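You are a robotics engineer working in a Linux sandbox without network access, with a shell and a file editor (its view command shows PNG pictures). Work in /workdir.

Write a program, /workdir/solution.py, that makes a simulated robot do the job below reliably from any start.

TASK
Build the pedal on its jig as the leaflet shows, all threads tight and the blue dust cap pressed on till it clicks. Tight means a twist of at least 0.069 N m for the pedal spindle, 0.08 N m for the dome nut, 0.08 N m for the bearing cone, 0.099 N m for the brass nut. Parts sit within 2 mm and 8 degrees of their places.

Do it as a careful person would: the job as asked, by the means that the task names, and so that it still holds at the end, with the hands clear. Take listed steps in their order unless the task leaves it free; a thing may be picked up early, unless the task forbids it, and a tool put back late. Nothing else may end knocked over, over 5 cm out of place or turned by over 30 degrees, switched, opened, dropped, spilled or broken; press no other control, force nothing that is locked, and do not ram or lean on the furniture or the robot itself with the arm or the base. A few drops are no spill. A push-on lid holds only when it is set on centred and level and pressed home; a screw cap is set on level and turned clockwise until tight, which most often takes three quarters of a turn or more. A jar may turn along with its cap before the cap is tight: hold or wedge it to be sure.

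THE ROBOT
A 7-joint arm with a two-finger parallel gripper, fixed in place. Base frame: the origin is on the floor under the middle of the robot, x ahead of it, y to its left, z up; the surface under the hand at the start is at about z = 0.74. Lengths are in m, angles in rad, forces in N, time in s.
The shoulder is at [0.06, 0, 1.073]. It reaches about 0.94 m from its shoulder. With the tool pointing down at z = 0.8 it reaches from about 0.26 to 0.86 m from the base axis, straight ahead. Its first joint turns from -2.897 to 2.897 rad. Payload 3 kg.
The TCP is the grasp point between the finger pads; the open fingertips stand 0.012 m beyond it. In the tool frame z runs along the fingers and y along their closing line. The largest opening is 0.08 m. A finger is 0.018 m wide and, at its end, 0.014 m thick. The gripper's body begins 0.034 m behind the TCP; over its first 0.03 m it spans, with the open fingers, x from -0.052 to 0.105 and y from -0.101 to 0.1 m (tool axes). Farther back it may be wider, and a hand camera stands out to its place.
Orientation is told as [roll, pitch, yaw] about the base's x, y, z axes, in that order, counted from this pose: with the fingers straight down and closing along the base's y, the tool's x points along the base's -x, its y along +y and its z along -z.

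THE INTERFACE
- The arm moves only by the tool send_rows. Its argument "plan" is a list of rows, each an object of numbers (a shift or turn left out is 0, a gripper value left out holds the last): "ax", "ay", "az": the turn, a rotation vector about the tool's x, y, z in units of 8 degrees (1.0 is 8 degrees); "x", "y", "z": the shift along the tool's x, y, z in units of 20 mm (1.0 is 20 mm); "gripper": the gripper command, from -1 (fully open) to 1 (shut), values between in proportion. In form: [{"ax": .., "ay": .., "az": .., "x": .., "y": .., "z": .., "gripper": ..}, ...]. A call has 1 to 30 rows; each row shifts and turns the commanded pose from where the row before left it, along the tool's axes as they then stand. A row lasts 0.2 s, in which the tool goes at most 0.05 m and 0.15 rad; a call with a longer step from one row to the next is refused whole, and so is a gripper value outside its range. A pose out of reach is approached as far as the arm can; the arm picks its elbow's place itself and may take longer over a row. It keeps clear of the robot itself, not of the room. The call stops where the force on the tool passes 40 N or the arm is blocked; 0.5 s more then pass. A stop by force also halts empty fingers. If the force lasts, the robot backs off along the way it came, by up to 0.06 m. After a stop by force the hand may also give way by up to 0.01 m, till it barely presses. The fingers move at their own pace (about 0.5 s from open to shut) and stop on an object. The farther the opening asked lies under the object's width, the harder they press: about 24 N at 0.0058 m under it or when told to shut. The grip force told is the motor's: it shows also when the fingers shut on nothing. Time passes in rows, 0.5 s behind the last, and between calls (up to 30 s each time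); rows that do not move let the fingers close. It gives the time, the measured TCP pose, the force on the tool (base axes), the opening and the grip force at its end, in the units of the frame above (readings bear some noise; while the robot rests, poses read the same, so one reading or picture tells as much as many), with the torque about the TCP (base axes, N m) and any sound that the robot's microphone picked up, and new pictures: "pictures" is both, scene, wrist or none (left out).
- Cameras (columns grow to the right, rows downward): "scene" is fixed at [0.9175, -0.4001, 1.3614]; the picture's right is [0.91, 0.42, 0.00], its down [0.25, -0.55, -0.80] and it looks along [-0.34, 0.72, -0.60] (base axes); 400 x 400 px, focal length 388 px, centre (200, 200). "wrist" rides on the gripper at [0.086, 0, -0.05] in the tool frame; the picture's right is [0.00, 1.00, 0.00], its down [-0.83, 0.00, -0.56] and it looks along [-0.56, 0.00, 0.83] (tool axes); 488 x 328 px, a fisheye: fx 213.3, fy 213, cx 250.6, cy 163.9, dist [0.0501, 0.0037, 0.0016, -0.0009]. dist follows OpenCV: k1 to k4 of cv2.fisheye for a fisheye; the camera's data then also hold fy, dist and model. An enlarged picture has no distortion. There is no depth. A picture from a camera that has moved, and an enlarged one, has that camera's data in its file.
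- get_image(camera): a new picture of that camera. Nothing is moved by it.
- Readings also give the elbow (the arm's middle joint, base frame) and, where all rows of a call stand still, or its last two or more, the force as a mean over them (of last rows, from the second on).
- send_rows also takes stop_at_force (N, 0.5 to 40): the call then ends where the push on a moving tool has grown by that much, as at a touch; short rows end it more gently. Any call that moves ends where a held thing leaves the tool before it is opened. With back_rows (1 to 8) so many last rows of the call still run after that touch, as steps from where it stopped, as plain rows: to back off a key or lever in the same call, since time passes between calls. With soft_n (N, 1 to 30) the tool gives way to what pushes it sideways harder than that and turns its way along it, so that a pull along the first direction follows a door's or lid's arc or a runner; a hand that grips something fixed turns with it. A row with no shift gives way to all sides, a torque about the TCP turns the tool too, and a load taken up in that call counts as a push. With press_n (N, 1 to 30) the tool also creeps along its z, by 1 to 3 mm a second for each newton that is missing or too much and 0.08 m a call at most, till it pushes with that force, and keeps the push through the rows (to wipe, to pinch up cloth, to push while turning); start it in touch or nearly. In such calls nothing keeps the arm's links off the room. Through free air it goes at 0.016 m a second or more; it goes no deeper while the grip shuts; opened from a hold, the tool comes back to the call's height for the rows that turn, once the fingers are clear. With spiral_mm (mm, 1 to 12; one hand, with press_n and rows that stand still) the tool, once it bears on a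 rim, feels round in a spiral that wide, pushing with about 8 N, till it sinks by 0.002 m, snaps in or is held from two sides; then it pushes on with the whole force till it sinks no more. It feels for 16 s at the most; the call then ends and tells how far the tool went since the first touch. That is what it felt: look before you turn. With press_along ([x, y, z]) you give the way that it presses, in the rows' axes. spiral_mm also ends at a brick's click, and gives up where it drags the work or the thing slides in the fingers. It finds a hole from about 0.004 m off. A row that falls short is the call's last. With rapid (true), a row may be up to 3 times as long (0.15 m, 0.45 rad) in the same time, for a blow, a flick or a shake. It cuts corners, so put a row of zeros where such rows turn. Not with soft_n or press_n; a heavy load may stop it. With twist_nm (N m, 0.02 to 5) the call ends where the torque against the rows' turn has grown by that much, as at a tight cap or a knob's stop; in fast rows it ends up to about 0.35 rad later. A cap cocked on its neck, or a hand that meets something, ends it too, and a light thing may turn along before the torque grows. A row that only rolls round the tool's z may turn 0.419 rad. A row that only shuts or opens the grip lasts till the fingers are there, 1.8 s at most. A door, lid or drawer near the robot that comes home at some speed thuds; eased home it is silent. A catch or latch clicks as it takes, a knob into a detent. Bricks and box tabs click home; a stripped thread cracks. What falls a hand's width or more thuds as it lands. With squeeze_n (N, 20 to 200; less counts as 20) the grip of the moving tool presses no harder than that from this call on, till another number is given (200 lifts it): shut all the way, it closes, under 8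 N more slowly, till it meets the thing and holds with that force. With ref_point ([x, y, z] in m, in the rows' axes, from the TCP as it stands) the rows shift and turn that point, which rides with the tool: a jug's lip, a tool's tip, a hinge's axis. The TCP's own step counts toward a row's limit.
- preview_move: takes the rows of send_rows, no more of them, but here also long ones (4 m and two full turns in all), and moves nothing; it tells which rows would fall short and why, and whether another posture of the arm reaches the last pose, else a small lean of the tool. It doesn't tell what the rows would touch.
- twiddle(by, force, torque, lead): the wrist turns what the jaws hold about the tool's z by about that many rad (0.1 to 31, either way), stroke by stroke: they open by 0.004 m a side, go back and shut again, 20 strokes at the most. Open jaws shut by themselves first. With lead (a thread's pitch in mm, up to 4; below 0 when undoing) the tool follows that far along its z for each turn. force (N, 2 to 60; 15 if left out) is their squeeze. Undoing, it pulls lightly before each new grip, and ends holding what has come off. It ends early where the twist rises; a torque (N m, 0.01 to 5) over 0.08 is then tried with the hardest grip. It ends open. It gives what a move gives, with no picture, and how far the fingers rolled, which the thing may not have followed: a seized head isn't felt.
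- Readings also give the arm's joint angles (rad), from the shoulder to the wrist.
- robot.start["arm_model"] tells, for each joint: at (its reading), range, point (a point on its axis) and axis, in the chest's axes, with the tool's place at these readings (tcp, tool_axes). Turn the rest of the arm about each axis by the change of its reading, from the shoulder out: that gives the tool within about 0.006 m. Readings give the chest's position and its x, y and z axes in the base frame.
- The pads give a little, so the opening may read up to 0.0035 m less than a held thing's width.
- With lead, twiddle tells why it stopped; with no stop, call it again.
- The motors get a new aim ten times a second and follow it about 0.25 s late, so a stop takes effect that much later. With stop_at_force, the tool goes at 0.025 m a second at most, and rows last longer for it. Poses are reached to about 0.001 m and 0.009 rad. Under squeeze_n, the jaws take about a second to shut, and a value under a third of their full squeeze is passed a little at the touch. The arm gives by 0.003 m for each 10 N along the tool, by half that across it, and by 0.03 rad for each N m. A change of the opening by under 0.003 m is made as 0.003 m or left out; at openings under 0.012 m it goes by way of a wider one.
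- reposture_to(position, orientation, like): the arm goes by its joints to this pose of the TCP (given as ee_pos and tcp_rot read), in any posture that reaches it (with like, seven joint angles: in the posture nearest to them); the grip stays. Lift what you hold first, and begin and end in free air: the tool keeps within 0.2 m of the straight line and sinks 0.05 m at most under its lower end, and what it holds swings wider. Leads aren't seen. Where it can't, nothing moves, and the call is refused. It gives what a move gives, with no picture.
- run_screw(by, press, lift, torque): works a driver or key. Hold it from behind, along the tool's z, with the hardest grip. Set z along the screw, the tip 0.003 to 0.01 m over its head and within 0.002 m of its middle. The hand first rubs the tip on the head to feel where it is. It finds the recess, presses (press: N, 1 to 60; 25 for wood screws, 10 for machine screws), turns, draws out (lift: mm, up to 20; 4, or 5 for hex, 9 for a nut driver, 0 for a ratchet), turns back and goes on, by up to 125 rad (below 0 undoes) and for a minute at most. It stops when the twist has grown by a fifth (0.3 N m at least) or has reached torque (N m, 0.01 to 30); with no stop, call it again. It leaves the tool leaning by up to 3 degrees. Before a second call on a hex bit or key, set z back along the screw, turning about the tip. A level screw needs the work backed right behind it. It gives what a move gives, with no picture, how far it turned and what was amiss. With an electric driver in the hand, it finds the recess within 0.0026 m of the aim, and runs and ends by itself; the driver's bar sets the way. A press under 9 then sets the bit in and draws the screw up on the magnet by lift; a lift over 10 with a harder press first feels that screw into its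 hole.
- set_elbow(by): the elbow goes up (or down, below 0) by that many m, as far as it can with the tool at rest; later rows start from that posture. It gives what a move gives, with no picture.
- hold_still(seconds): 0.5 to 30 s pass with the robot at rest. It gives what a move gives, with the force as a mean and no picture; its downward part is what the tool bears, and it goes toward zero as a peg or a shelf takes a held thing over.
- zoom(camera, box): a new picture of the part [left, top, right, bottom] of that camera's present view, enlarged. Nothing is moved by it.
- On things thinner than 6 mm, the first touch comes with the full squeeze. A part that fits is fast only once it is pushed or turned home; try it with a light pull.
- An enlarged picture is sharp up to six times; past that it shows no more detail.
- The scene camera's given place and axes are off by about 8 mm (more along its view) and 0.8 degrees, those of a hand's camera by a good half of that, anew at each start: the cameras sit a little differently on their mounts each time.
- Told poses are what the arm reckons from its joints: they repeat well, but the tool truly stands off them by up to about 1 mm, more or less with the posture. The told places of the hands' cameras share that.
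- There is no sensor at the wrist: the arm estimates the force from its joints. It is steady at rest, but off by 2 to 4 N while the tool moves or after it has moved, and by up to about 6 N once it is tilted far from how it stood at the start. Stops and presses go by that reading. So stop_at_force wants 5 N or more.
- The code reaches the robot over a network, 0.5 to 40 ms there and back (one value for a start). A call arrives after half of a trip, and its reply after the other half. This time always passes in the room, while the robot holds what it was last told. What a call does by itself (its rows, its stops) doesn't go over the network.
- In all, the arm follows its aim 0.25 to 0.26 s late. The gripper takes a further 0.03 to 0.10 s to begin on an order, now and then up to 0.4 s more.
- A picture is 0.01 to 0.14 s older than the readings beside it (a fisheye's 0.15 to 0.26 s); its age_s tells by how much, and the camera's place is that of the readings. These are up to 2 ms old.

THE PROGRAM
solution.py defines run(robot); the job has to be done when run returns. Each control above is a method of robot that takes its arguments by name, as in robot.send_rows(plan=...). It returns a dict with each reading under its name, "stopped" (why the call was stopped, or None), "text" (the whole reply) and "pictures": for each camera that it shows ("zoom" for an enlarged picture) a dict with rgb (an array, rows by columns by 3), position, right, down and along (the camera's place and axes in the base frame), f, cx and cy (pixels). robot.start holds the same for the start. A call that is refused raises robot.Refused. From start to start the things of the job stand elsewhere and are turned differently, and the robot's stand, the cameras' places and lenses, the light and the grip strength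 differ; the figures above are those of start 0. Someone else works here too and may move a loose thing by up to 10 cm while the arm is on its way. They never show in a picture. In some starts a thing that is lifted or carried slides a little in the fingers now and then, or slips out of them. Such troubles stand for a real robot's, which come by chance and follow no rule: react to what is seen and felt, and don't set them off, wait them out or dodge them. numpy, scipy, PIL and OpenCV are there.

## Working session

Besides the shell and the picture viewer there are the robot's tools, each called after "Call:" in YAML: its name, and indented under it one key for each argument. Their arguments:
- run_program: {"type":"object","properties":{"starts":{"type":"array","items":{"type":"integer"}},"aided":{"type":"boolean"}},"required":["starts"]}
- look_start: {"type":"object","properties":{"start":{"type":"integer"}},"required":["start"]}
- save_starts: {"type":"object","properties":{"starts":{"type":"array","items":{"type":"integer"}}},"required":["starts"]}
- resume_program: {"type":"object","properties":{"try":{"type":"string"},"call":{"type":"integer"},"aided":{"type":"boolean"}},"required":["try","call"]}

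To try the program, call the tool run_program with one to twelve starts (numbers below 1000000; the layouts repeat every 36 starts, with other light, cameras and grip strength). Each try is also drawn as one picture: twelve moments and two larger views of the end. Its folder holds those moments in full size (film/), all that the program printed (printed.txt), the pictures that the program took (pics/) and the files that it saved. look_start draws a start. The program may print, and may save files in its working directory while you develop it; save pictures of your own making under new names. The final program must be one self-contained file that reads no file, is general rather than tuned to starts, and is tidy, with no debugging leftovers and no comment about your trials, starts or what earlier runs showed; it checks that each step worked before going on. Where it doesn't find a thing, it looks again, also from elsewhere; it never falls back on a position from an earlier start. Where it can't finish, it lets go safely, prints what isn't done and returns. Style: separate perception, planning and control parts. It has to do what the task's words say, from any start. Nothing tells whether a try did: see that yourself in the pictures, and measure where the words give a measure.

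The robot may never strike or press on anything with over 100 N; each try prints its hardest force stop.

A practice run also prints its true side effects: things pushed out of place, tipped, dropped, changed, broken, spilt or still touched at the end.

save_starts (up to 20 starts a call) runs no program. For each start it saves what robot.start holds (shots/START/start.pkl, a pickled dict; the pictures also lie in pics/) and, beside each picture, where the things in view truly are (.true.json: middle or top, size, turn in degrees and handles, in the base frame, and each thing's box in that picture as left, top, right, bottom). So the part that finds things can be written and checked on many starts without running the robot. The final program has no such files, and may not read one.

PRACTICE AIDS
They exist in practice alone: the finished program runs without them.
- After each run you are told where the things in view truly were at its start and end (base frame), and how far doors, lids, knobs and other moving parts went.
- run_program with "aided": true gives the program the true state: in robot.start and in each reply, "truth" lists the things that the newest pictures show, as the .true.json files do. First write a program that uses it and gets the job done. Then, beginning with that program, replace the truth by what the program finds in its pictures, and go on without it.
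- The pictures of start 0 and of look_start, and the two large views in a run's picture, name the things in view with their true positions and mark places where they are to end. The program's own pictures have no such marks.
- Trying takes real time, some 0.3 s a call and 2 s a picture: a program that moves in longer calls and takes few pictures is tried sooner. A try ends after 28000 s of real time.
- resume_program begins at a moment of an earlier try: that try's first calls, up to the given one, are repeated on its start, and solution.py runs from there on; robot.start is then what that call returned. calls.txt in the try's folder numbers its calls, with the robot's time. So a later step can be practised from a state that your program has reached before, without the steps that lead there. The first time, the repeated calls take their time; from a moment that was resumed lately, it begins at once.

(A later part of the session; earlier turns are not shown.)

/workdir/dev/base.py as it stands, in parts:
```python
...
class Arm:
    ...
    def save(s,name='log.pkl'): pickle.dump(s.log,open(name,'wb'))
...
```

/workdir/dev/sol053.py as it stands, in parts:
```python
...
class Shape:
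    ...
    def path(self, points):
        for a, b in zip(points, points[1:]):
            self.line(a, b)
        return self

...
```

```bash
cd /workdir && cat src/60_arm.py src/62_hand.py src/64_scout.py
```

```text
# ----------------------------------------------------------------------------------------------
# Control
# ----------------------------------------------------------------------------------------------


class Trouble(Exception):
    """A step did not go as planned."""


class Arm:
    """Moves the tool to poses of the calibrated frame and keeps the latest readings."""

    def __init__(self, robot):
        self.robot = robot
        self.kinematics = Kinematics(robot.start)
        self.calibration = Calibration(self.kinematics)
        self.sounds = []
        self._read(robot.start)
        self._aim = self.told

    def _read(self, reply):
        self.joints = np.array(reply['joint angles'], float)
        self.opening, self.squeeze = reply['opening'], reply['gripper_force']
        self.sounds += [line for line in reply.get('text', '').splitlines() if line.startswith('heard')]
        self.told = Pose(reply['ee_pos'], Rotation.from_euler('xyz', reply['tcp_rot']).as_matrix() @ DOWN)
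        self._error = self.calibration.arm(self.joints)
        self.pose = self._error @ self.told
        self._settled = False
        return reply

    @staticmethod
    def _halt(reply):
        """Why a move has to end: the robot has stopped it, or the arm has touched something."""
        return reply['stopped'] or next((line for line in reply['text'].splitlines() if 'leant on' in line), None)

    def sighted(self, tool):
        """Takes the tool's pose from the camera's, which is read more finely."""
        self.pose = tool

    @property
    def aim(self):
        return self._error @ self._aim

    def settle(self):
        if not self._settled:
            self.wait(0.5)

    def wait(self, seconds):
        self._read(self.robot.hold_still(seconds=seconds))
        self._settled = True

    def _rows(self, poses):
        rows, last = [], self._aim
        for pose in poses:
            pose = self._error.inv() @ pose
            step = last.inv() @ pose
            values = np.r_[step.p / 0.02, rotvec(step.R) / (8 * DEG)]
            rows.append({k: float(v) for k, v in zip(('x', 'y', 'z', 'ax', 'ay', 'az'), values)})
            last = pose
        return rows, last

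    def run(self, poses, openings=(), **options):
        """Passes through the poses; gives the reason if the robot stopped on the way.

        `openings` holds pairs of a pose's number and the opening that the jaws get there.
        """
        for first in range(0, len(poses), 30):
            rows, last = self._rows(poses[first:first + 30])
            for number, opening in openings:
                if 0 <= number - first < 30:
                    rows[number - first]['gripper'] = float(np.clip(1 - opening / 0.04, -1, 1))
            before = self._aim
            reply = self._read(self.robot.send_rows(plan=rows, **options))
            stopped, self._aim = self._halt(reply), last
            if stopped and "row's line" in stopped:
                way = unit(last.p - before.p)
                self._aim = Pose(last.p + way * ((self.told.p - last.p) @ way), last.R)
            elif stopped:
                self._aim = self.told
            slack = 1 if np.linalg.norm(reply['contact_force']) < 6 else 4
            if np.dot(self._aim.gap(self.told), (1 / (3 * MM), 1 / (2 * DEG))) > slack:
                self._aim = self.told
            if stopped:
                return stopped
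        return None

    def move(self, target, step=0.035, turn=0.13, **options):
        return self.run(between(self.aim, target, step, turn), **options)

    def shift(self, by, step=0.01, **options):
        return self.move(self.aim.shifted(by), step, **options)

    def grip(self, opening, **options):
        self.run([self.aim], [(0, opening)], **options)
        self._settled = True

    def align(self, target, point, fine=False):
        """Moves to the target and corrects the aim until a point of the tool is plumb with its place there.

        The arm moves in whole millimetres; `fine` lets a slight tilt take a point under the TCP the last of the way.
        """
        stopped = self.move(target, 0.01)
        for _ in range(6 if fine else 2):
            self.settle()
            point_now = self.pose(point)
            error, lever = (target(point) - point_now) * [1, 1, 0], self.pose.p[2] - point_now[2]
            tilting = fine and lever > 0.025 and np.linalg.norm(error) < 0.9 * MM
            if stopped or np.linalg.norm(error) < (0.3 if tilting else 0.6) * MM:
                break
            stopped = self.move(self.aim.turned(np.cross(error, Z) / lever)) if tilting else self.shift(error)
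        return stopped

    def reposture(self, goal):
        """Turns the joints evenly to a posture, in stages short enough to keep the tool near its course."""
        start = self.joints
        for share in steps(np.abs(goal - start)[:6].max(), 1.3)[1:]:
            joints = start + share * (goal - start)
            told = self.kinematics.chain(joints)[2]
            angles = Rotation.from_matrix(told.R @ DOWN).as_euler('xyz')
            try:
                reply = self._read(self.robot.reposture_to(position=told.p.tolist(), orientation=angles.tolist(),
                                                           like=joints.tolist()))
            except self.robot.Refused:
                return self._retrace(goal)
            stopped = self._halt(reply)
            self._aim = self.told if stopped else told
            if stopped:
                return stopped
        return None

    def _retrace(self, goal):
        """Leads the tool along the way that it would take if the joints turned evenly to a posture."""
        change, path = goal - self.joints, [self.aim]
        for share in steps(np.abs(change).max(), 0.1)[1:]:
            path += between(path[-1], self.kinematics.chain(self.joints + share * change)[2], 0.035, 0.13)
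        return self.run(path[1:])

    def twiddle(self, **options):
        """Gives whether the twist reached the torque asked for."""
        reply = self._read(self.robot.twiddle(**options))
        self._aim = self.told
        return 'rose to the torque' in reply['text']


class Hand:
    """Travels over the bench, takes parts and lets them go."""

    def __init__(self, arm, planner):
        self.arm, self.planner, self.world = arm, planner, planner.world
        self.part = self.grip = None    # what it holds, and how
        self.peg = None                 # the pose in which that stood on its peg, if it did

    def holds(self, part, width):
        """Whether the jaws are closed on a part of about that width. A soft one may give, and hardly press back."""
        force, narrowest = (0.5, width / 2) if part.kind.soft else (1, max(width - 5.5 * MM, MM))
        return self.arm.squeeze > force and narrowest < self.arm.opening < width + 2.2 * MM

    def check(self, stopped=None, may_touch=False):
        """Raises Trouble if the part is gone from the jaws or a move was cut short."""
        if self.part and not self.holds(self.part, self.grip.width):
            self.arm.settle()
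        if self.part and ('left the tool' in (stopped or '') or not self.holds(self.part, self.grip.width)):
            name, self.part = self.part.name, None
            raise Trouble(f'the {name} slipped out of the jaws')
        if stopped and not may_touch:
            raise Trouble(stopped)

    def travel(self, goal, joints, opening=None):
        """Goes to a pose over everything in the way. The planner is told of a goal that was not reached."""
        stopped = self._travel(goal, joints, opening)
        if not stopped and np.dot(self.arm.pose.gap(goal), (1 / (8 * MM), 1 / (5 * DEG))) > 1:
            stopped = 'the arm fell short'
        self.check(stopped, may_touch=True)
        if stopped:
            self.planner.failures.append(goal)
            self.arm.shift(0.02 * Z)
            raise Trouble(stopped)

    def _travel(self, goal, joints, opening):
        """The jaws get their new opening at the top of the way. Gives the reason if the way was cut short."""
        arm, space = self.arm, self.planner.space()
        load = self.part and (self.part.shape, self.grip.hold)
        changes = opening is not None and abs(opening - arm.opening) > 2 * MM
        openings = np.linspace(arm.opening, opening, 3) if changes else [arm.opening]
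        up, across, down = space.route(arm.aim, arm.joints, goal, joints, openings, load)
        postures = arm.kinematics.follow(arm.joints, up + across + down)
        fits = functools.partial(space.arm_fits, rearmost=min(REARMOST, arm.joints[1] - 0.1))
        if not postures or np.abs(postures[-1] - joints).max() > 0.6 or not all(map(fits, postures[1::2])):
            swing = space.swing(arm.aim, arm.joints, goal, joints, openings, load)
            if swing is None:
                return 'there is no way for the arm'
            up, postures, down = swing
            stopped = arm.run(up[1:]) or next(filter(None, map(arm.reposture, postures)), None)
            if stopped:
                return stopped
            up, across, down = [], between(arm.aim, down[0], 0.03, 0.13), down[1:-2] + slowly(down[-3:])
        pause = (up + across or [arm.aim])[-1:] * (4 - len(across) if changes else 0)
        return arm.run(up + across + pause + down, [(len(up), opening)] if changes else [])

    def hover(self, stop, opening=None):
        self.travel(stop.tool.shifted(stop.rise * Z), stop.joints, opening)

    def lower(self, z, force, step=5 * MM):
        """Goes straight down until the TCP is at that height or meets that force; gives how far it is short."""
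        start, drop = self.arm.aim, self.arm.pose.p[2] - z
        near, end = (start.shifted(-depth * Z) for depth in (max(drop - 4 * MM, 0), drop))
        path = between(start, near, step, 1) + between(near, end, 1.5 * MM, 1)
        self.check(self.arm.run(path, stop_at_force=force), may_touch=True)
        return self.arm.pose.p[2] - z

    def rise(self, z):
        self.check(self.arm.shift((z - self.arm.pose.p[2]) * Z, 8 * MM))

    def take(self, part, grip, tool, top):
        """From above a part, goes down to a tool pose, grips the part and lifts it back to the height `top`."""
        arm = self.arm
        self.check(arm.align(tool.shifted((top - tool.p[2]) * Z), grip.hold(grip.contact)))
        if self.lower(tool.p[2], 12) < 2.5 * MM:
            arm.settle()
            before, opening = arm.pose.inv() @ part.pose, arm.opening
            arm.grip(grip.width - 8 * MM if part.kind.soft else 0, squeeze_n=part.kind.squeeze)
            if self.holds(part, grip.width):
                R = turn_onto(before.R @ grip.hold.R[1], Y) @ before.R
                hold = Pose(before(grip.contact) * [1, 0, 1] - R @ grip.contact, R)
                self.peg = part.pose if self.world.on_peg(part, 4 * MM) else None
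                self.part, self.grip, part.pose = part, Grip(hold, grip.contact, grip.width), None
                return self.rise(top)
            arm.grip(opening)
        self.planner.failures.append(tool)
        self.rise(top)
        raise Trouble(f'the jaws missed the {part.name}')

    def bring(self, goal, height, force, leeway=2.5 * MM):
        """Lines the held part up at a height over a pose and lowers it there; gives whether it got there."""
        tool = goal @ self.grip.hold.inv()
        self.check(self.arm.align(tool.shifted(height * Z), self.grip.hold.p, self.part.kind.keyed))
        return self.lower(tool.p[2], force, 3 * MM) < leeway

    def release(self, opening):
        part, self.part = self.part, None
        part.pose = self.arm.pose @ self.grip.hold
        self.arm.grip(opening)

    def stroke(self, drop, opening):
        """Grips what is between the jaws, turns it clockwise while sinking a little, lets go and turns back."""
        start, shares = self.arm.aim, np.arange(1, 6) / 5
        forth = [start @ Pose(share * drop * Z, rot(share * SWEEP * Z)) for share in shares]
        back = [start @ Pose(drop * Z, rot((1 - share) * SWEEP * Z)) for share in shares]
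        self.check(self.arm.run([start] + forth + forth[-1:] * 2 + back, [(0, 0), (7, opening)], squeeze_n=20))


# Places of the camera and middles of its pictures for an overview (jig's frame), a second choice after the first.
OVERVIEWS = ([((0.22, -0.18), 0.12, 0.62), ((-0.02, -0.18), -0.02, 0.76), ((-0.26, -0.18), -0.2, 0.62)],
             [((0.32, 0.03), 0.18, 0.62), ((0.05, 0.02), 0, 0.9), ((-0.32, 0.03), -0.3, 0.62)])
# Heading (from the jig's y axis), lean, distance and height of the camera for each calibration view.
JIG_VIEWS = ((0, 20, 0.19, 0.19), (55, 0, 0.1, 0.2), (105, 0, 0.1, 0.19), (0, 0, 0.09, 0.19), (-55, 0, 0.1, 0.2),
             (-105, 0, 0.1, 0.19))


def eyes(views):
    return [view.pose.p for view in views]


class Scout:
    """Moves the camera about and keeps the picture of the world up to date."""

    def __init__(self, robot, hand):
        self.robot, self.hand = robot, hand
        self.arm, self.planner, self.world = hand.arm, hand.planner, hand.world
        self.eye = Eye(robot, self.arm)
        self.overviews = 0
        self.missing = []       # the parts that the last survey did not find

    def stand(self, eye, yaw, lean=0.0):
        """Takes the camera to a point or near it, if it can."""
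        station = self.planner.station(self.planner.space(), eye, yaw, lean)
        if station:
            self.hand.travel(*station, 0.08)
        return bool(station)

    def picture(self, points, margin=6 * MM):
        view = self.eye.close(points, margin)
        if view is None:
            raise Trouble('the camera cannot see the place')
        return view

    def sightings(self):
        """Places where the jig seems to be: in the scene picture, then in pictures from around the robot."""
        level = self.world.level
        yield spot_jig(View(self.robot.get_image(camera='scene')['pictures']['scene']), level)
        for bearing in heading(self.robot.start['ee_pos']) + np.array([0, -35, 35]) * DEG:
            if self.stand(0.45 * along(bearing) + (level + 0.42) * Z, bearing):
                yield spot_jig(self.eye.wide(), level)

    def find_jig(self):
        self.world.jig.pose = None
        for fit, point in self.sightings():
            bearing = heading(point)
            if fit > 0.25 and self.stand(point - 0.15 * along(bearing) + 0.38 * Z, bearing):
                score, pose = match_jig(self.eye.panorama(upright(point, bearing), (0.28, 0.28)), point)
                if score > LIKELY:
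                    self.world.jig.pose = pose
                    return
        raise Trouble('the jig was not found')

    def overview(self, stations):
        """Pictures of the whole bench, each time from slightly different places."""
        jig, views, aside = self.world.jig.pose, [], min(self.overviews, 1) * 0.05 * along(2.4 * self.overviews)
        self.overviews += 1
        for place, middle, width in stations:
            if self.stand(jig([*place, 0.39]) + aside, jig.yaw + math.pi / 2):
                views.append(self.eye.panorama(jig @ Pose([middle, 0.06, 0]), (width, 0.62)))
        return views

    def calibrate(self):
        """Looks at the jig from several sides and at the fingers, and solves for the camera and the arm."""
        arm, jig, jig_views, finger_views = self.arm, self.world.jig, [], []
        for opening, sides in ((0.02, [0]), (0.05, [1, -1]), (0.08, [1, -1])):
            arm.grip(opening)
            finger_views += [self.picture(arm.pose(side * (opening / 2 + 0.006) * Y), 0.022) for side in sides]
        for extra, enough in ((0, CERTAIN), (25, CLEAR)):
            for turn, lean, distance, height in JIG_VIEWS:
                yaw = jig.pose.yaw + (90 + turn + extra) * DEG
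                if self.stand(jig.pose.p - distance * along(yaw) + height * Z, yaw, lean * DEG):
                    jig_views.append(self.picture(jig.pose(JIG.shape.hull), 12 * MM))
            jig.pose = arm.calibration.solve(jig.pose, jig_views, finger_views)
            if len(jig_views) > 3 and edge_support(JIG.shape, jig.pose, jig_views)[0] > enough:
                self.world.level = jig.pose.p[2]
                return
        raise Trouble('the camera could not be calibrated')

    def first_survey(self):
        """Finds the jig and what stands around it, calibrates, and then finds the parts."""
        world, views = self.world, []
        self.find_jig()
        for stations in OVERVIEWS:
            views += self.overview(stations)
            if find_fixtures(world, views):
                break
        else:
            raise Trouble('the boards and the leaflet were not found')
        for part in world.parts:
            part.pose = world.peg(part)
        self.calibrate()
        for view in views:
            self.arm.calibration.apply(view)
        self.survey(views)

    def survey(self, views=None):
        """Finds the boards and the loose parts anew, from a second side if any is missing."""
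        world = self.world
        views = views or self.overview(OVERVIEWS[0])
        for part in filter(world.on_peg, world.loose()):
            part.pose = None
        find_fixtures(world, views)
        find_parts(world, views, world.loose())
        missing = [part for part in world.loose() if part.pose is None]
        if missing:
            find_parts(world, views + self.overview(OVERVIEWS[1]), missing, FAINT)
        self.missing = [part for part in missing if part.pose is None]

    def astray(self, part):
        """Whether a part has been lost since the last survey."""
        return part.pose is None and part not in self.missing

    def account(self):
        if any(map(self.astray, self.world.loose())):
            self.survey()

    def visit(self, points, other_eyes=(), margin=12 * MM):
        """A near picture of some points from a good side."""
        viewpoint = self.planner.viewpoint(self.planner.space(), points, self.arm.joints, other_eyes)
        if viewpoint is None:
            raise Trouble('there is no place to look from')
        self.hand.travel(*viewpoint, 0.08)
        return self.picture(points, margin)

    def look_at(self, part):
        """Takes a part's pose anew from near views, and gives those."""
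        views, hints, doubts, points = [], [], 0, part.pose(part.shape.sample)
        enough = SURE if self.world.letdowns(part, part.pose) else CLEAR
        while len(views) < 3:
            views.append(self.visit(points, eyes(views), (12 + 10 * doubts) * MM))
            score, pose, flat = examine(self.world, part, views, hints, doubts)
            hints.append(pose)
            doubtful = score < enough or np.linalg.norm(pose(part.shape.centre) - part.centre) > (8 + 7 * doubts) * MM
            if score > enough and len(views) == 3 or not doubtful and (flat or len(views) > 1):
                part.pose = pose
                return views
            doubts += doubtful
        self.world.mirages.append((part.kind, part.centre))
        part.pose = None
        raise Trouble(f'the {part.name} was not found')

    def confirm(self, part, views):
        """From above a part, refines its pose with one more view."""
        view = self.picture(part.pose(part.shape.hull))
        for fit in (functools.partial(polish, pose=part.pose), examine):
            score, pose, _ = fit(self.world, part, views=views + [view])
            alone, count = likeness(part.kind, pose, [view], self.world.bodies([part]))
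            if score > LIKELY and (count <= 30 or alone > 0.7 * LIKELY):
                break
        else:
            raise Trouble(f'the {part.name} has moved')
        part.pose, planned = part.kind.nearest_twin(pose, part.pose), part.pose
        if not alike(part.kind, pose, planned, 0.2):
            raise Trouble(f'the {part.name} lies otherwise than it seemed')

    def review_hold(self, views=()):
        """Measures how the part sits in the jaws; gives whether that has changed much."""
        hand, shape, grip = self.hand, self.hand.part.shape, self.hand.grip
        self.arm.settle()
        view = self.picture((self.arm.pose @ grip.hold)(shape.hull), 6 * MM + 0.3 * shape.radius)
        hold = measure_hold(hand.part.kind, grip, [view, *views], self.world.bodies())
        hand.grip = Grip(hold, hold.inv()(grip.hold(grip.contact)), grip.width)
        shift = np.linalg.norm(hold(grip.contact) - grip.hold(grip.contact))
        return shift > 1.5 * MM or hold.gap(grip.hold)[1] > 3 * DEG

    def review_entry(self, step, entered=False):
        """Looks at the mouth of a mate and, unless that hides its foot, at the held part.

        Gives whether the part has slid in the jaws, how well the mouth shows, and the step's entry pose.
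        """
        hand, world, mate = self.hand, self.world, self.world.mate(step)
        self.arm.settle()
        mouth, corners = world.seat(step, step.entry).p, mate.pose(mate.shape.hull)
        rim = corners[corners[:, 2] > corners[:, 2].max() - 5 * MM] if step.rocks else []
        view = self.picture([mouth - 0.012 * Z, mouth + HOVER * MM * Z, *rim], 0.012)
        slid = not entered and self.review_hold([view])
        others = world.bodies([mate]) + [(hand.part.shape, view.tool @ hand.grip.hold)]
        return slid, *measure_seat(world, step, [view], others)

    def locate(self, part, step, views, expected):
        """The likeness and pose of a part on the line of its seat, once that line has been checked."""
        world = self.world
        if step.x:
            others = world.bodies([world.mate(step), part]) + [(part.shape, world.seat(step, expected))]
            world.move_mate(step, measure_seat(world, step, views, others)[1])
        return find_in_line(world, part, step, views, expected)

    def inspect(self, part, step, expected):
        """Finds a part on the line of its seat, from two sides or, if in doubt, from three.

        One that may have fallen anywhere has to show plainly, unless the bench was searched for it in vain.
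        """
        world = self.world
        enough = (SURE if step.x else CERTAIN) if self.astray(part) else LIKELY if step.x else SURE
        heights = (step.seat, expected + 6 if part.pose else step.entry)
        points = np.vstack([world.seat(step, height)(part.shape.sample) for height in heights])
        views = [self.visit(points)]
        for _ in range(2):
            views.append(self.visit(points, eyes(views)))
            score, pose = self.locate(part, step, views, expected)
            if score > max(enough, SURE) and abs(world.height(pose) - expected) < 1.2:
                break
        part.pose = pose if score > enough else None
```

```bash
cd /workdir && cat src/66_build.py; for d in runs/057_*; do echo "$d: $(grep get_image $d/calls.txt | awk '{printf "%s@%s ", $1, $2}')"; done
```

```text
# Shifts (mm, ahead of the camera and to its left) with which a part is tried on its mate.
TRIES = ((0, 0), (0, 0), (1, 0), (-1, 0), (0, 1), (0, -1), (2, 0), (-2, 0))
SEATED = 1.5    # mm above its seat up to which a part counts as home
PROBE = 3.5     # mm by which a part that could tip the pedal is put in before another look


class Builder:
    """Works through the steps of the leaflet."""

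    def __init__(self, robot):
        self.refused = robot.Refused
        self.world, self.arm = World(), Arm(robot)
        self.planner = Planner(self.world, self.arm.kinematics)
        self.hand = Hand(self.arm, self.planner)
        self.scout = Scout(robot, self.hand)

    def build(self):
        self.persist(self.scout.first_survey, 4)
        with contextlib.suppress(Trouble, self.refused):
            self.persist(self.prepare, 8)
        for step in STEPS:
            self.persist(functools.partial(self.perform, step), 8)
        for step in STEPS:
            if step.part == 'block':
                self.persist(functools.partial(self.square, step), 3)

    def persist(self, task, attempts):
        """Tries a task until it goes through, freeing the hand after each failure."""
        for attempt in range(attempts):
            try:
                if attempt or self.hand.part:
                    self.free_hand()
                return task()
            except (Trouble, self.refused):
                if attempt == attempts - 1:
                    raise

    def free_hand(self):
        """Puts down what the hand carries, or lets go of what it was turning."""
        if self.hand.part:
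            self.set_down()
        else:
            self.arm.grip(min(self.arm.opening + 4 * MM, 0.08))

    def prepare(self):
        """Moves the parts that would be hard to take, or in the way, once the pedal grows."""
        self.scout.account()
        for _ in range(3):
            if not [part for part in self.planner.awkward() if self.clear_away(part)]:
                return

    def find(self, part):
        """Near views of a part. If its place is unknown, it is sought all over the bench and last at its peg."""
        if part.pose is None:
            self.scout.survey()
        part.pose = part.pose or self.world.peg(part)
        return self.scout.look_at(part)

    def clear_away(self, part):
        """Brings a part to a roomy spot and turns it as upright as can be; gives whether it could be moved."""
        moves = 0
        for _ in range(6):
            views = self.find(part)
            if moves and part.uprightness(part.pose) > 0.9:
                break
            plan = self.planner.transfer(part)
            if plan is None:
                other = self.planner.obstacle(part)
                if not (self.clear_away(other) if other else self.sweep(part) or self.drag(part)):
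                    break
            elif moves and part.uprightness(plan.place.tool @ plan.grip.hold) < part.uprightness(part.pose) + 0.3:
                break
            else:
                self.take(part, plan, views)
                self.set_down(plan.place)
                moves += 1
        return moves > 0

    def take(self, part, plan, views):
        stop, part.pose = plan.pick, plan.pose
        eye = (stop.tool.shifted(stop.rise * Z) @ CAMERA_MOUNT).p
        if all(unit(eye - part.centre) @ unit(view.pose.p - part.centre) > 0.9 for view in views):
            views = views + [self.scout.visit(part.pose(part.shape.core[:20]), [eye])]
        self.hand.hover(stop, stop.opening)
        self.scout.confirm(part, views)
        self.hand.take(part, plan.grip, part.pose @ plan.pose.inv() @ stop.tool, stop.tool.p[2] + stop.rise)

    def set_down(self, stop=None):
        """Leaves the held part at the stop; failing that, on its peg or on a bare spot."""
        hand, part = self.hand, self.hand.part
        for attempt in range(6):
            stop = stop or self.planner.refuge(part, hand.grip, hand.peg if attempt < 4 else None)
            if stop is None:
                break
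            goal, top = stop.tool @ hand.grip.hold, stop.tool.p[2] + stop.rise
            hand.hover(stop)
            leeway = max(2.5 * MM, 0.15 * (part.shape.high - part.shape.low)[2])
            if not self.scout.review_hold() and (hand.bring(goal, stop.rise, 8, leeway) or attempt == 5):
                hand.release(stop.opening)
                part.pose = self.world.toppled(part)
                return hand.rise(max(top, part.pose(part.shape.hull)[:, 2].max() + 0.022))
            hand.rise(top)
            stop = None
        raise Trouble(f'there is no place to put the {part.name} down')

    def sweep(self, part):
        """Pushes a small part out of a corner with a reflector, and puts that back; gives whether there was a way."""
        arm, hand = self.arm, self.hand
        paddle = next((p for p in self.world.loose() if p.name == 'reflector' and self.world.on_peg(p)), None)
        if paddle is None or part.shape.radius > 0.016 or self.planner.transfer(part, self.world.loose(), skews=()):
            return False
        views = self.find(paddle)
        plan = self.planner.sweep(part, paddle)
        if plan is None:
            return False
        self.take(paddle, plan, views)
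        stop = plan.place
        hand.hover(stop)
        self.planner.failures.append(stop.tool)
        if not self.scout.review_hold() and hand.bring(stop.tool @ plan.grip.hold, stop.rise, 7):
            push, start = stop.onward[-1].p - stop.tool.p, arm.pose.p
            hand.check(arm.shift(push, 4 * MM, stop_at_force=7), may_touch=True)
            part.pose = part.pose.shifted(arm.pose.p - start - BLADE_GAP * unit(push))
            part.pose = self.world.settled(part, part.pose) or part.pose
            hand.check(arm.shift(-BLADE_GAP * unit(push)))
        hand.rise(stop.tool.p[2] + stop.rise)
        self.set_down()
        return True

    def drag(self, part):
        """Draws a part out of a corner under the shut fingertips; gives whether there was a way."""
        arm, hand, stop = self.arm, self.hand, self.planner.drag(part)
        if stop is None:
            return False
        hand.hover(stop, 0)
        self.planner.failures.append(stop.tool)
        hand.check(arm.align(stop.tool.shifted(stop.rise * Z), TIPS * Z))
        if hand.lower(stop.tool.p[2] - 6 * MM, 6, 0.8 * MM) < 9 * MM:
            pull, start, down = stop.onward[-1].p - stop.tool.p, arm.pose.p, (-Z @ arm.pose.R).tolist()
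            hand.check(arm.shift(pull, 3 * MM, press_n=8, press_along=down), may_touch=True)
            part.pose = part.pose.shifted(arm.pose.p - start)
            part.pose = self.world.settled(part, part.pose) or part.pose
        hand.rise(stop.tool.p[2] + stop.rise)
        return True

    def perform(self, step):
        world, part = self.world, self.world.part_for(step)
        if part.pose is None:
            self.scout.inspect(part, step, step.seat)
        self.scout.account()
        if not world.in_line(part, step, step.release + 1 if step.thread or step.snaps else step.seat + SEATED):
            self.place(part, *self.fetch(part, step))
        if step.thread:
            self.screw(part, step)
        if step.snaps:
            self.press(part, step)
        if not world.in_line(part, step, step.seat + SEATED):
            raise Trouble(f'the {part.name} is not in its seat')
        world.built.append(part)

    def fetch(self, part, step):
        """Takes a part in a grip that suits its step. Gives the way of doing the step and the plan for it."""
        planner, limit = self.planner, EASY
        for attempt in range(4):
            views = self.find(part)
            plan = step.better and planner.fitting(part, step.better)
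            way, plan = (step.better, plan) if plan else (step, planner.fitting(part, step, limit))
            other = None if plan else planner.obstacle(part, step)
            if plan is None and other is None and self.world.on_peg(part):
                plan = planner.fitting(part, step)
            if plan is None and not self.clear_away(other or part):
                plan = planner.fitting(part, step, UTMOST)
            if plan:
                self.take(part, plan, views)
                return way, plan
            limit = UTMOST if attempt > 1 or part.kind.slender else HARD if attempt or not other else EASY
        raise Trouble(f'there is no way to take the {part.name}')

    def place(self, part, step, plan):
        """Puts the held part onto its mate, gives it the first turn if it has a thread, and lets go."""
        arm, hand, world, thread = self.arm, self.hand, self.world, step.thread
        stop = self.insert(part, step, plan.place, plan.grip)
        stopped = None
        if thread:
            axis, start, sweep = (arm.aim @ hand.grip.hold).p, arm.aim, stop.tool.gap(stop.onward[-1])[1]
            sinking = -thread.pitch * MM * sweep / (2 * math.pi) * Z
            turns = [start.turned(-s * sweep * Z, axis).shifted(s * sinking) for s in steps(sweep, 0.13)]
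            stopped = arm.run(turns[1:], squeeze_n=20)
        hand.release(stop.opening)
        expected = thread.bites - thread.pitch / 3 if thread else world.height(part.pose) if step.snaps else step.seat
        part.pose = world.seat(step, expected)
        hand.rise(stop.tool.p[2] + min(stop.rise, 0.04))
        self.scout.inspect(part, step, expected)
        if stopped or not world.in_line(part, step, step.release + 1):
            raise Trouble(f'the {part.name} did not go on')

    def insert(self, part, step, stop, grip):
        """Lines the held part up over its mate and lowers it as far as the stop; gives the stop that it used."""
        hand, world = self.hand, self.world
        depth, tries = world.seat(step, step.entry).inv() @ stop.tool @ grip.hold, list(TRIES)
        for _ in range(len(TRIES) + 4):
            hand.hover(stop)
            slid, shown, entry = self.scout.review_entry(step)
            world.move_mate(step, entry)
            if slid:
                stop = self.planner.install(self.planner.space(), part, hand.grip, step)
                if stop is None:
                    break
                depth = world.seat(step, step.entry).inv() @ stop.tool @ hand.grip.hold
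                continue
            yaw, (ahead, left) = facing(self.arm.pose), tries.pop(0)
            shift = (ahead * along(yaw) + left * along(yaw + math.pi / 2)) * (0.6 if step.deepest else 1) * MM
            if self.slide_on(step, (entry @ depth).shifted(shift), shown):
                return stop
            hand.rise(stop.tool.p[2] + stop.rise)
            if not tries:
                break
        raise Trouble(f'the {part.name} does not go onto its place')

    def slide_on(self, step, target, shown):
        """Takes the held part from just over its mate straight down to the target; gives whether it went on."""
        arm, hand, world, hold = self.arm, self.hand, self.world, self.hand.grip.hold
        tool, sunk = target @ hold.inv(), (step.entry - world.height(target)) * MM
        hand.check(arm.align(tool.shifted((sunk + 3 * MM) * Z), hold.p, fine=bool(step.deepest)))
        if step.lean and hand.lower(tool.p[2] + 8 * MM, 13) < 2 * MM:
            foot = world.jig.pose.p - target.p
            hand.check(arm.align(tool.shifted([*foot[:2], 8 * MM]), hold.p))
        if step.deepest and (hand.lower(tool.p[2] + sunk - PROBE * MM, 8) > 1.2 * MM or self.tipped(step, shown)):
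            return False
        if step.thread:
            hand.lower(tool.p[2] - 2.5 * MM, 7, 2 * MM)
        else:
            hand.lower(tool.p[2] + (0 if step.lean else 0.5) * MM, 13, 2.5 * MM)
        return world.height(arm.pose @ hold) < step.release + 1

    def tipped(self, step, shown):
        """Whether the held part has pushed its mate over instead of going in."""
        _, still_shown, entry = self.scout.review_entry(step, entered=True)
        return still_shown < 0.7 * shown or entry.gap(self.world.seat(step, step.entry))[0] > 2.5 * MM

    def screw(self, part, step):
        """Runs a part down its thread in quick strokes, and tightens it with strokes that feel the twist."""
        arm, hand, world, thread = self.arm, self.hand, self.world, step.thread
        stop = self.planner.screwing(self.planner.space([part]), step)
        if stop is None:
            raise Trouble(f'there is no room to turn the {part.name}')
        height, advance = world.height(part.pose), thread.pitch / 3

        def start():
            return stop.tool.shifted((thread.level(height) - thread.level(step.seat)) * MM * Z)

        above = Pose(part.pose(part.shape.high[2] * Z) + (TIPS + 6 * MM) * Z, stop.tool.R)
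        hand.travel(above, stop.joints, stop.opening)
        hand.check(arm.align(above, TIPS * Z))
        stop.tool = Pose([*arm.aim.p[:2], stop.tool.p[2]], stop.tool.R)
        if hand.lower(start().p[2], 10) > 2.5 * MM:
            raise Trouble(f'the fingers do not pass the {part.name}')
        while (strokes := min(9, int((height - step.seat - 0.9) / advance))) > 0:
            before = height
            for _ in range(strokes):
                hand.stroke((thread.level(height) - thread.level(height - advance)) * MM, stop.opening)
                height -= advance
            view = self.scout.picture(part.pose(part.shape.hull), 0.012)
            score, part.pose = self.scout.locate(part, step, [view], height)
            if score < LIKELY or strokes > 3 and world.height(part.pose) > (before + height) / 2 + 0.3:
                hand.rise(above.p[2])
                self.scout.inspect(part, step, height)
                if part.pose and world.height(part.pose) > thread.bites:
                    self.place(part, *self.fetch(part, step))
                raise Trouble(f'the {part.name} does not run down its thread')
            height = min(world.height(part.pose), before - advance)
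            hand.check(arm.move(start()))
        for _ in range(14):
            if arm.twiddle(by=SWEEP, lead=thread.pitch, torque=thread.torque, force=thread.squeeze):
                hand.rise(above.p[2])
                return self.scout.inspect(part, step, step.seat)
            height = max(height - advance, step.seat)
            hand.check(arm.move(start(), turn=0.14, openings=[(0, stop.opening)]))
        hand.rise(above.p[2])
        raise Trouble(f'the {part.name} does not get tight')

    def press(self, part, step):
        """Presses a part home with the shut fingertips."""
        arm, hand = self.arm, self.hand
        stop = self.planner.pressing(self.planner.space([part]), step)
        if stop is None:
            raise Trouble(f'there is no room to press the {part.name}')
        hand.hover(stop, 0)
        hand.check(arm.align(stop.tool.shifted(stop.rise * Z), TIPS * Z))
        for force in (28, 36):
            if not self.snapped():
                hand.lower(stop.tool.p[2] - 0.014, force, 1.5 * MM)
                hand.rise(stop.tool.p[2] + stop.rise)
        self.scout.inspect(part, step, step.seat)
        if not self.snapped():
            raise Trouble(f'the {part.name} did not click')

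    def snapped(self):
        return any('snap' in sound or 'click' in sound for sound in self.arm.sounds)

    def square(self, step):
        """Pinches a block lightly across its treads, since it has play on its rod and turning the nuts shakes it."""
        arm, hand, part = self.arm, self.hand, self.world.built[STEPS.index(step)]
        stop = self.planner.squaring(self.planner.space(), step)
        if stop is None:
            raise Trouble(f'there is no room to set the {part.name} square')
        hand.hover(stop, stop.opening)
        hand.check(arm.align(stop.tool.shifted(stop.rise * Z), TIPS * Z))
        if hand.lower(stop.tool.p[2], 10) < 1.5 * MM:
            arm.grip(0, squeeze_n=20)
        pinched = hand.holds(part, part.kind.pinches[0][1] * MM)
        arm.grip(stop.opening)
        hand.rise(stop.tool.p[2] + stop.rise)
        if not pinched:
            raise Trouble(f'the {part.name} could not be set square')

    def withdraw(self):
        """Ends with the hand empty, open and well above the bench."""
        hand = self.hand
        with contextlib.suppress(Trouble, self.refused):
            self.persist(self.free_hand, 3)
        if hand.part:
            with contextlib.suppress(Trouble):
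                hand.lower(self.world.level, 6, 2.5 * MM)
                hand.release(hand.grip.width + 6 * MM)
        hand.rise(max(self.arm.pose.p[2], self.world.level + 0.26))


def run(robot):
    builder = Builder(robot)
    for task in (builder.build, builder.withdraw):
        try:
            task()
        except Exception as trouble:    # whatever it is, the hand is still to be freed
            print(f'Stopped: {trouble}.')
    left = [step.part for step in STEPS[len(builder.world.built):]]
    print(f'Not done: {", ".join(left)}.' if left else 'The pedal is built.')
runs/057_start435: 1@0.0 4@4.6 8@8.0 15@11.2 24@15.4 57@71.8 64@74.8 73@78.7 
runs/057_start437: 1@0.0 4@3.7 8@7.0 15@10.3 24@13.9 330@594.1 337@597.4 346@600.8 
runs/057_start440: 1@0.0 4@3.5 8@6.7 15@10.0 24@13.3 57@74.5 64@77.6 73@81.7 
runs/057_start442: 1@0.0 4@2.6 8@5.6 15@8.9 24@12.2 957@1736.3 964@1739.5 973@1743.0 
runs/057_start444: 1@0.0 4@2.6 8@6.1 15@9.5 24@12.9 
runs/057_start445: 1@0.0 4@3.5 8@7.5 15@11.6 24@15.1 567@944.2 574@947.5 584@952.1 911@1602.8 918@1606.1 927@1609.7 961@1656.4 968@1659.7 977@1663.3 
runs/057_start446: 1@0.0 4@4.0 8@7.3 15@10.8 24@14.6 
runs/057_start447: 1@0.0 4@4.7 8@7.8 15@11.0 24@14.5 
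runs/057_start448: 1@0.0 4@3.6 8@6.9 15@11.0 24@14.4 126@177.5 133@180.7 142@184.3 
runs/057_start449: 1@0.0 4@2.6 8@5.9 15@9.2 24@12.5 
runs/057_start451: 1@0.0 4@3.5 8@6.9 15@10.2 24@13.7 
runs/057_start453: 1@0.0 4@2.5 8@6.0 15@9.3 24@12.8 
```

```bash
cd /workdir && ls runs/057_start437/pics | head -8; ls runs/057_start437/pics | wc -l; for s in 437:330 442:957 445:567 445:911 445:961 448:126; do n=${s%:*}; c=${s#*:}; echo "== $s"; sed -n "$((c-26)),$((c))p" runs/057_start$n/calls.txt | awk '{printf "%s:%s:%s ", $1,$2,substr($4,1,4)}'; echo; done
```

```text
000_scene.json
000_scene.png
000_wrist.json
000_wrist.png
001_scene.json
001_scene.png
004_wrist.json
004_wrist.png
442
== 437:330
304:554.8:zoom 305:555.7:send 306:556.7:hold 307:558.6:send 308:559.7:hold 309:560.6:send 310:561.7:send 311:566.2:send 312:567.2:hold 313:567.2:zoom 314:567.2:zoom 315:569.7:send 316:570.9:repo 317:571.9:hold 318:572.6:send 319:576.0:send 320:577.0:hold 321:577.0:zoom 322:580.3:send 323:581.3:hold 324:581.3:zoom 325:587.6:send 326:588.6:hold 327:588.6:zoom 328:593.1:send 329:594.1:hold 330:594.1:get_ 
== 442:957
931:1697.6:send 932:1698.6:hold 933:1698.6:zoom 934:1703.7:send 935:1704.7:hold 936:1704.7:zoom 937:1707.7:send 938:1708.7:hold 939:1708.7:zoom 940:1710.9:send 941:1713.7:repo 942:1714.4:send 943:1715.4:hold 944:1715.4:zoom 945:1717.6:send 946:1719.9:send 947:1720.9:hold 948:1720.9:zoom 949:1724.0:send 950:1725.0:hold 951:1725.0:zoom 952:1730.8:send 953:1731.8:hold 954:1731.8:zoom 955:1735.3:send 956:1736.3:hold 957:1736.3:get_ 
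== 445:567
541:898.9:zoom 542:903.0:send 543:904.1:hold 544:904.1:zoom 545:905.7:send 546:907.8:send 547:908.9:hold 548:908.9:zoom 549:914.7:send 550:915.7:hold 551:915.7:zoom 552:920.0:send 553:921.0:hold 554:921.0:zoom 555:923.1:send 556:925.9:send 557:926.9:hold 558:926.9:zoom 559:929.1:send 560:930.1:hold 561:930.1:zoom 562:936.4:send 563:937.4:hold 564:937.4:zoom 565:943.2:send 566:944.2:hold 567:944.2:get_ 
== 445:911
885:1566.1:zoom 886:1569.7:send 887:1570.7:hold 888:1570.8:zoom 889:1571.7:send 890:1572.7:hold 891:1573.4:send 892:1574.4:hold 893:1576.3:send 894:1577.3:hold 895:1578.2:send 896:1579.4:send 897:1581.5:send 898:1582.5:hold 899:1583.4:send 900:1585.7:send 901:1586.7:hold 902:1586.7:zoom 903:1589.1:send 904:1590.1:hold 905:1590.2:zoom 906:1593.8:send 907:1594.8:hold 908:1594.8:zoom 909:1601.7:send 910:1602.8:hold 911:1602.8:get_ 
== 445:961
935:1622.5:send 936:1623.6:hold 937:1623.6:zoom 938:1624.5:send 939:1625.5:hold 940:1626.2:send 941:1627.2:hold 942:1629.1:send 943:1630.2:hold 944:1631.1:send 945:1632.2:send 946:1634.9:send 947:1636.4:repo 948:1637.4:hold 949:1638.3:send 950:1640.6:send 951:1641.6:hold 952:1641.6:zoom 953:1644.0:send 954:1645.0:hold 955:1645.1:zoom 956:1650.3:send 957:1651.4:hold 958:1651.4:zoom 959:1655.3:send 960:1656.4:hold 961:1656.4:get_ 
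== 448:126
100:136.4:zoom 101:137.5:send 102:138.5:hold 103:140.8:send 104:141.7:send 105:142.9:send 106:149.3:send 107:150.3:hold 108:150.3:zoom 109:155.2:send 110:156.2:hold 111:156.2:zoom 112:162.3:send 113:163.3:hold 114:163.3:zoom 115:164.2:send 116:165.2:hold 117:167.2:send 118:168.2:hold 119:169.1:send 120:170.2:send 121:171.9:send 122:172.9:hold 123:174.1:send 124:176.5:send 125:177.5:hold 126:177.5:get_ 
```

```bash
cd /workdir && cat > /tmp/m.py <<'E'
import glob,os,re
from PIL import Image, ImageDraw
ev=[(437,330),(442,957),(445,567),(445,911),(445,961),(448,126)]
W=190
N=10
im=Image.new('RGB',(W*N,W*len(ev)))
d=ImageDraw.Draw(im)
for r,(s,c) in enumerate(ev):
    fs=sorted(glob.glob(f'runs/057_start{s}/pics/*zoom*.png'),key=lambda f:int(re.match(r'\d+',os.path.basename(f)).group()))
    num=lambda f:int(re.match(r'\d+',os.path.basename(f)).group())
    before=[f for f in fs if num(f)<c][-8:]
    after=[f for f in fs if num(f)>c+21][:2]
    for k,f in enumerate(before+after):
        p=Image.open(f).convert('RGB'); p.thumbnail((W,W))
        im.paste(p,(k*W,r*W)); d.text((k*W+2,r*W+2),f'{s}:{num(f)}',fill=(255,255,0))
im.save('/tmp/ev057.png')
E
python3 /tmp/m.py
```

```text
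(no output)
```

View /tmp/ev057.png

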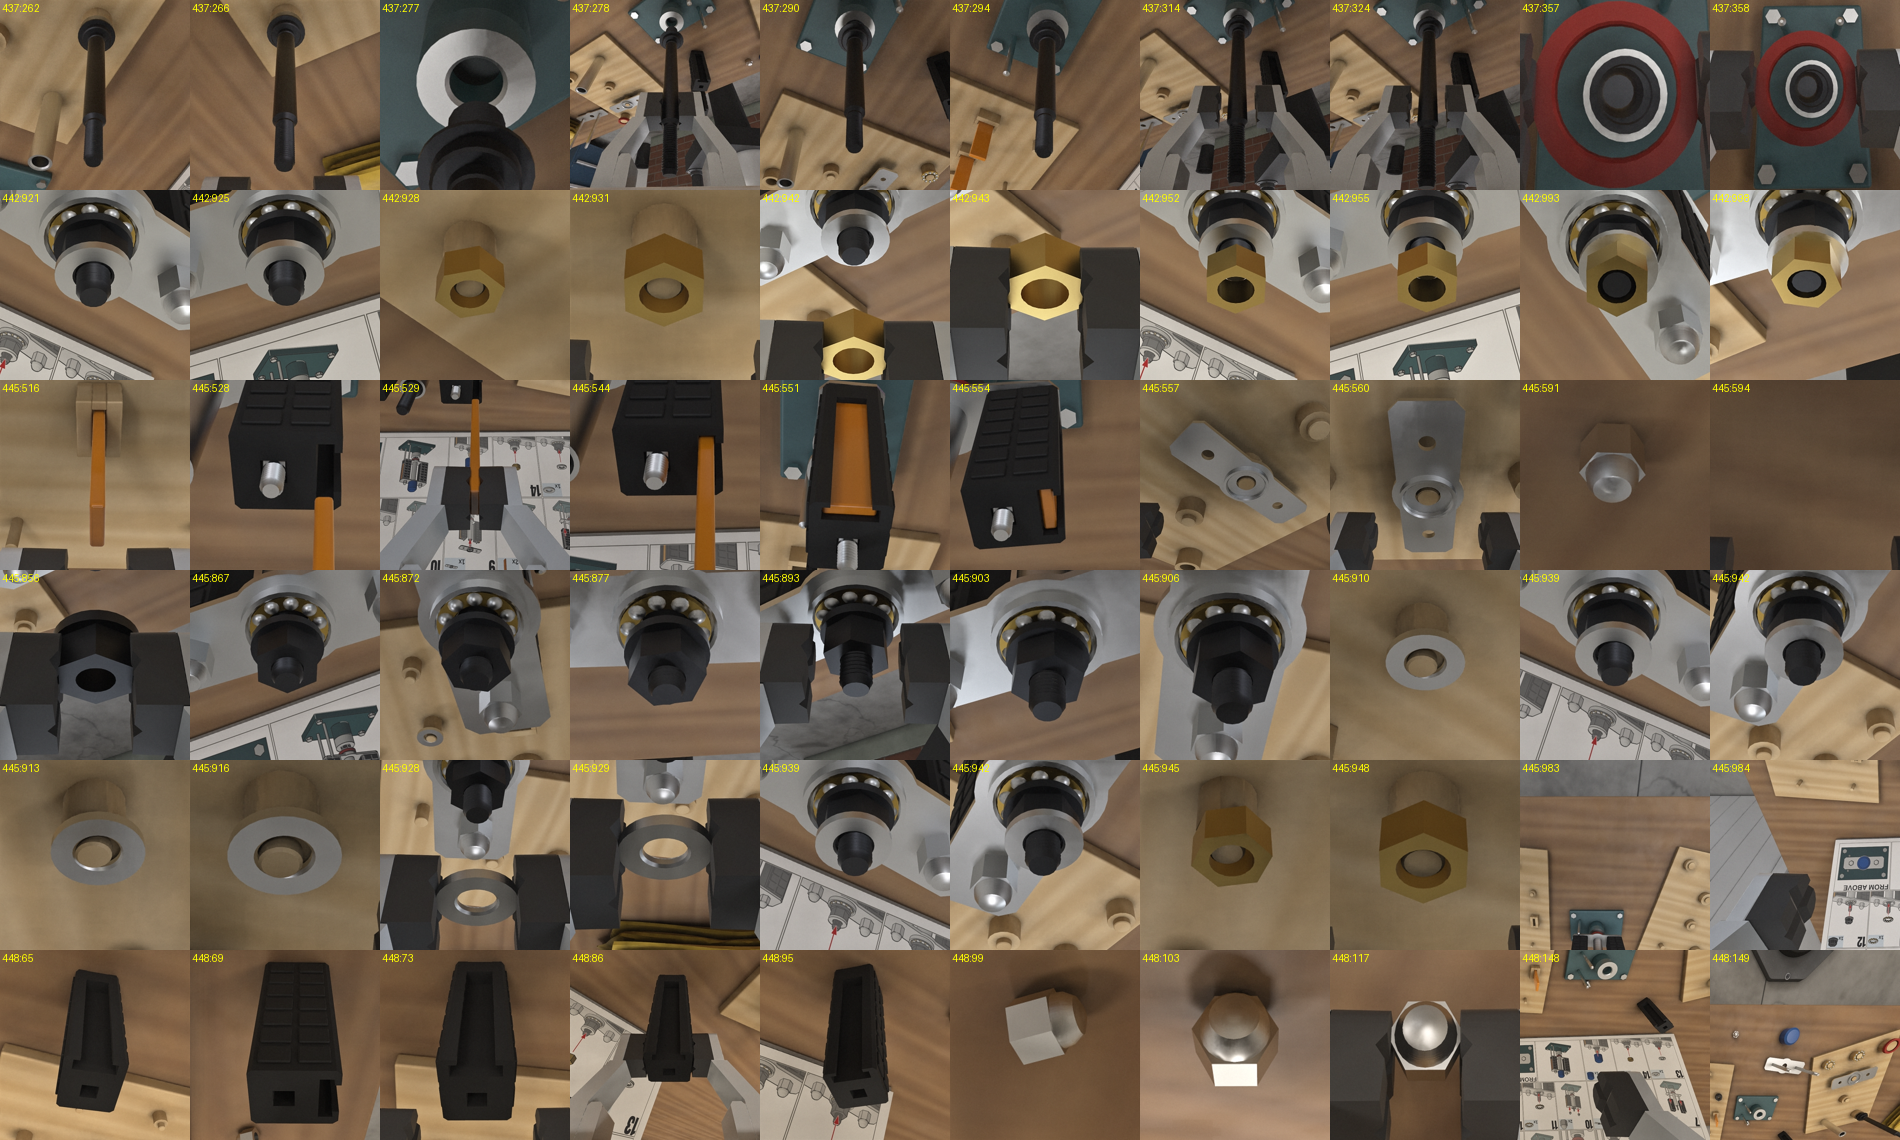

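```bash
cd /workdir && cat > /tmp/m.py <<'E'
import glob,os,re,sys
from PIL import Image, ImageDraw
num=lambda f:int(re.match(r'\d+',os.path.basename(f)).group())
run=sys.argv[1]
ev=[]
for d in sorted(glob.glob(f'runs/{run}_*')):
    w=sorted(num(f) for f in glob.glob(d+'/pics/*_wrist.png'))
    print(d,w)
    last=-100
    for n in w:
        if n>100 and n-last>14: ev.append((d,n))
        last=n
W=170
N=11
im=Image.new('RGB',(W*N,W*max(1,len(ev))))
dr=ImageDraw.Draw(im)
for r,(s,c) in enumerate(ev):
    fs=sorted(glob.glob(f'{s}/pics/*zoom*.png'),key=num)
    before=[f for f in fs if num(f)<c][-8:]
    after=[f for f in fs if num(f)>c+21][:3]
    for k,f in enumerate(before+after):
        p=Image.open(f).convert('RGB'); p.thumbnail((W,W))
        im.paste(p,(k*W,r*W)); dr.text((k*W+2,r*W+2),f'{s[-3:]}:{num(f)}'+('+' if num(f)>c else ''),fill=(255,255,0))
im.save(f'/tmp/ev{run}.png')
E
python3 /tmp/m.py 057
```

```text
runs/057_start435 [0, 4, 9, 16, 26, 65, 72, 82]
runs/057_start437 [0, 4, 9, 16, 26, 374, 382, 391]
runs/057_start440 [0, 4, 9, 16, 26, 65, 72, 82]
runs/057_start442 [0, 4, 9, 16, 26, 1022, 1029, 1038]
runs/057_start444 [0, 4, 9, 16, 26]
runs/057_start445 [0, 4, 9, 17, 26, 618, 625, 635, 972, 979, 988, 1022, 1029, 1038]
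runs/057_start446 [0, 4, 9, 16, 26]
runs/057_start447 [0, 4, 9, 16, 26]
runs/057_start448 [0, 4, 9, 17, 26, 147, 154, 164]
runs/057_start449 [0, 4, 9, 16, 26]
runs/057_start451 [0, 4, 9, 16, 26]
runs/057_start453 [0, 4, 9, 16, 26]
```

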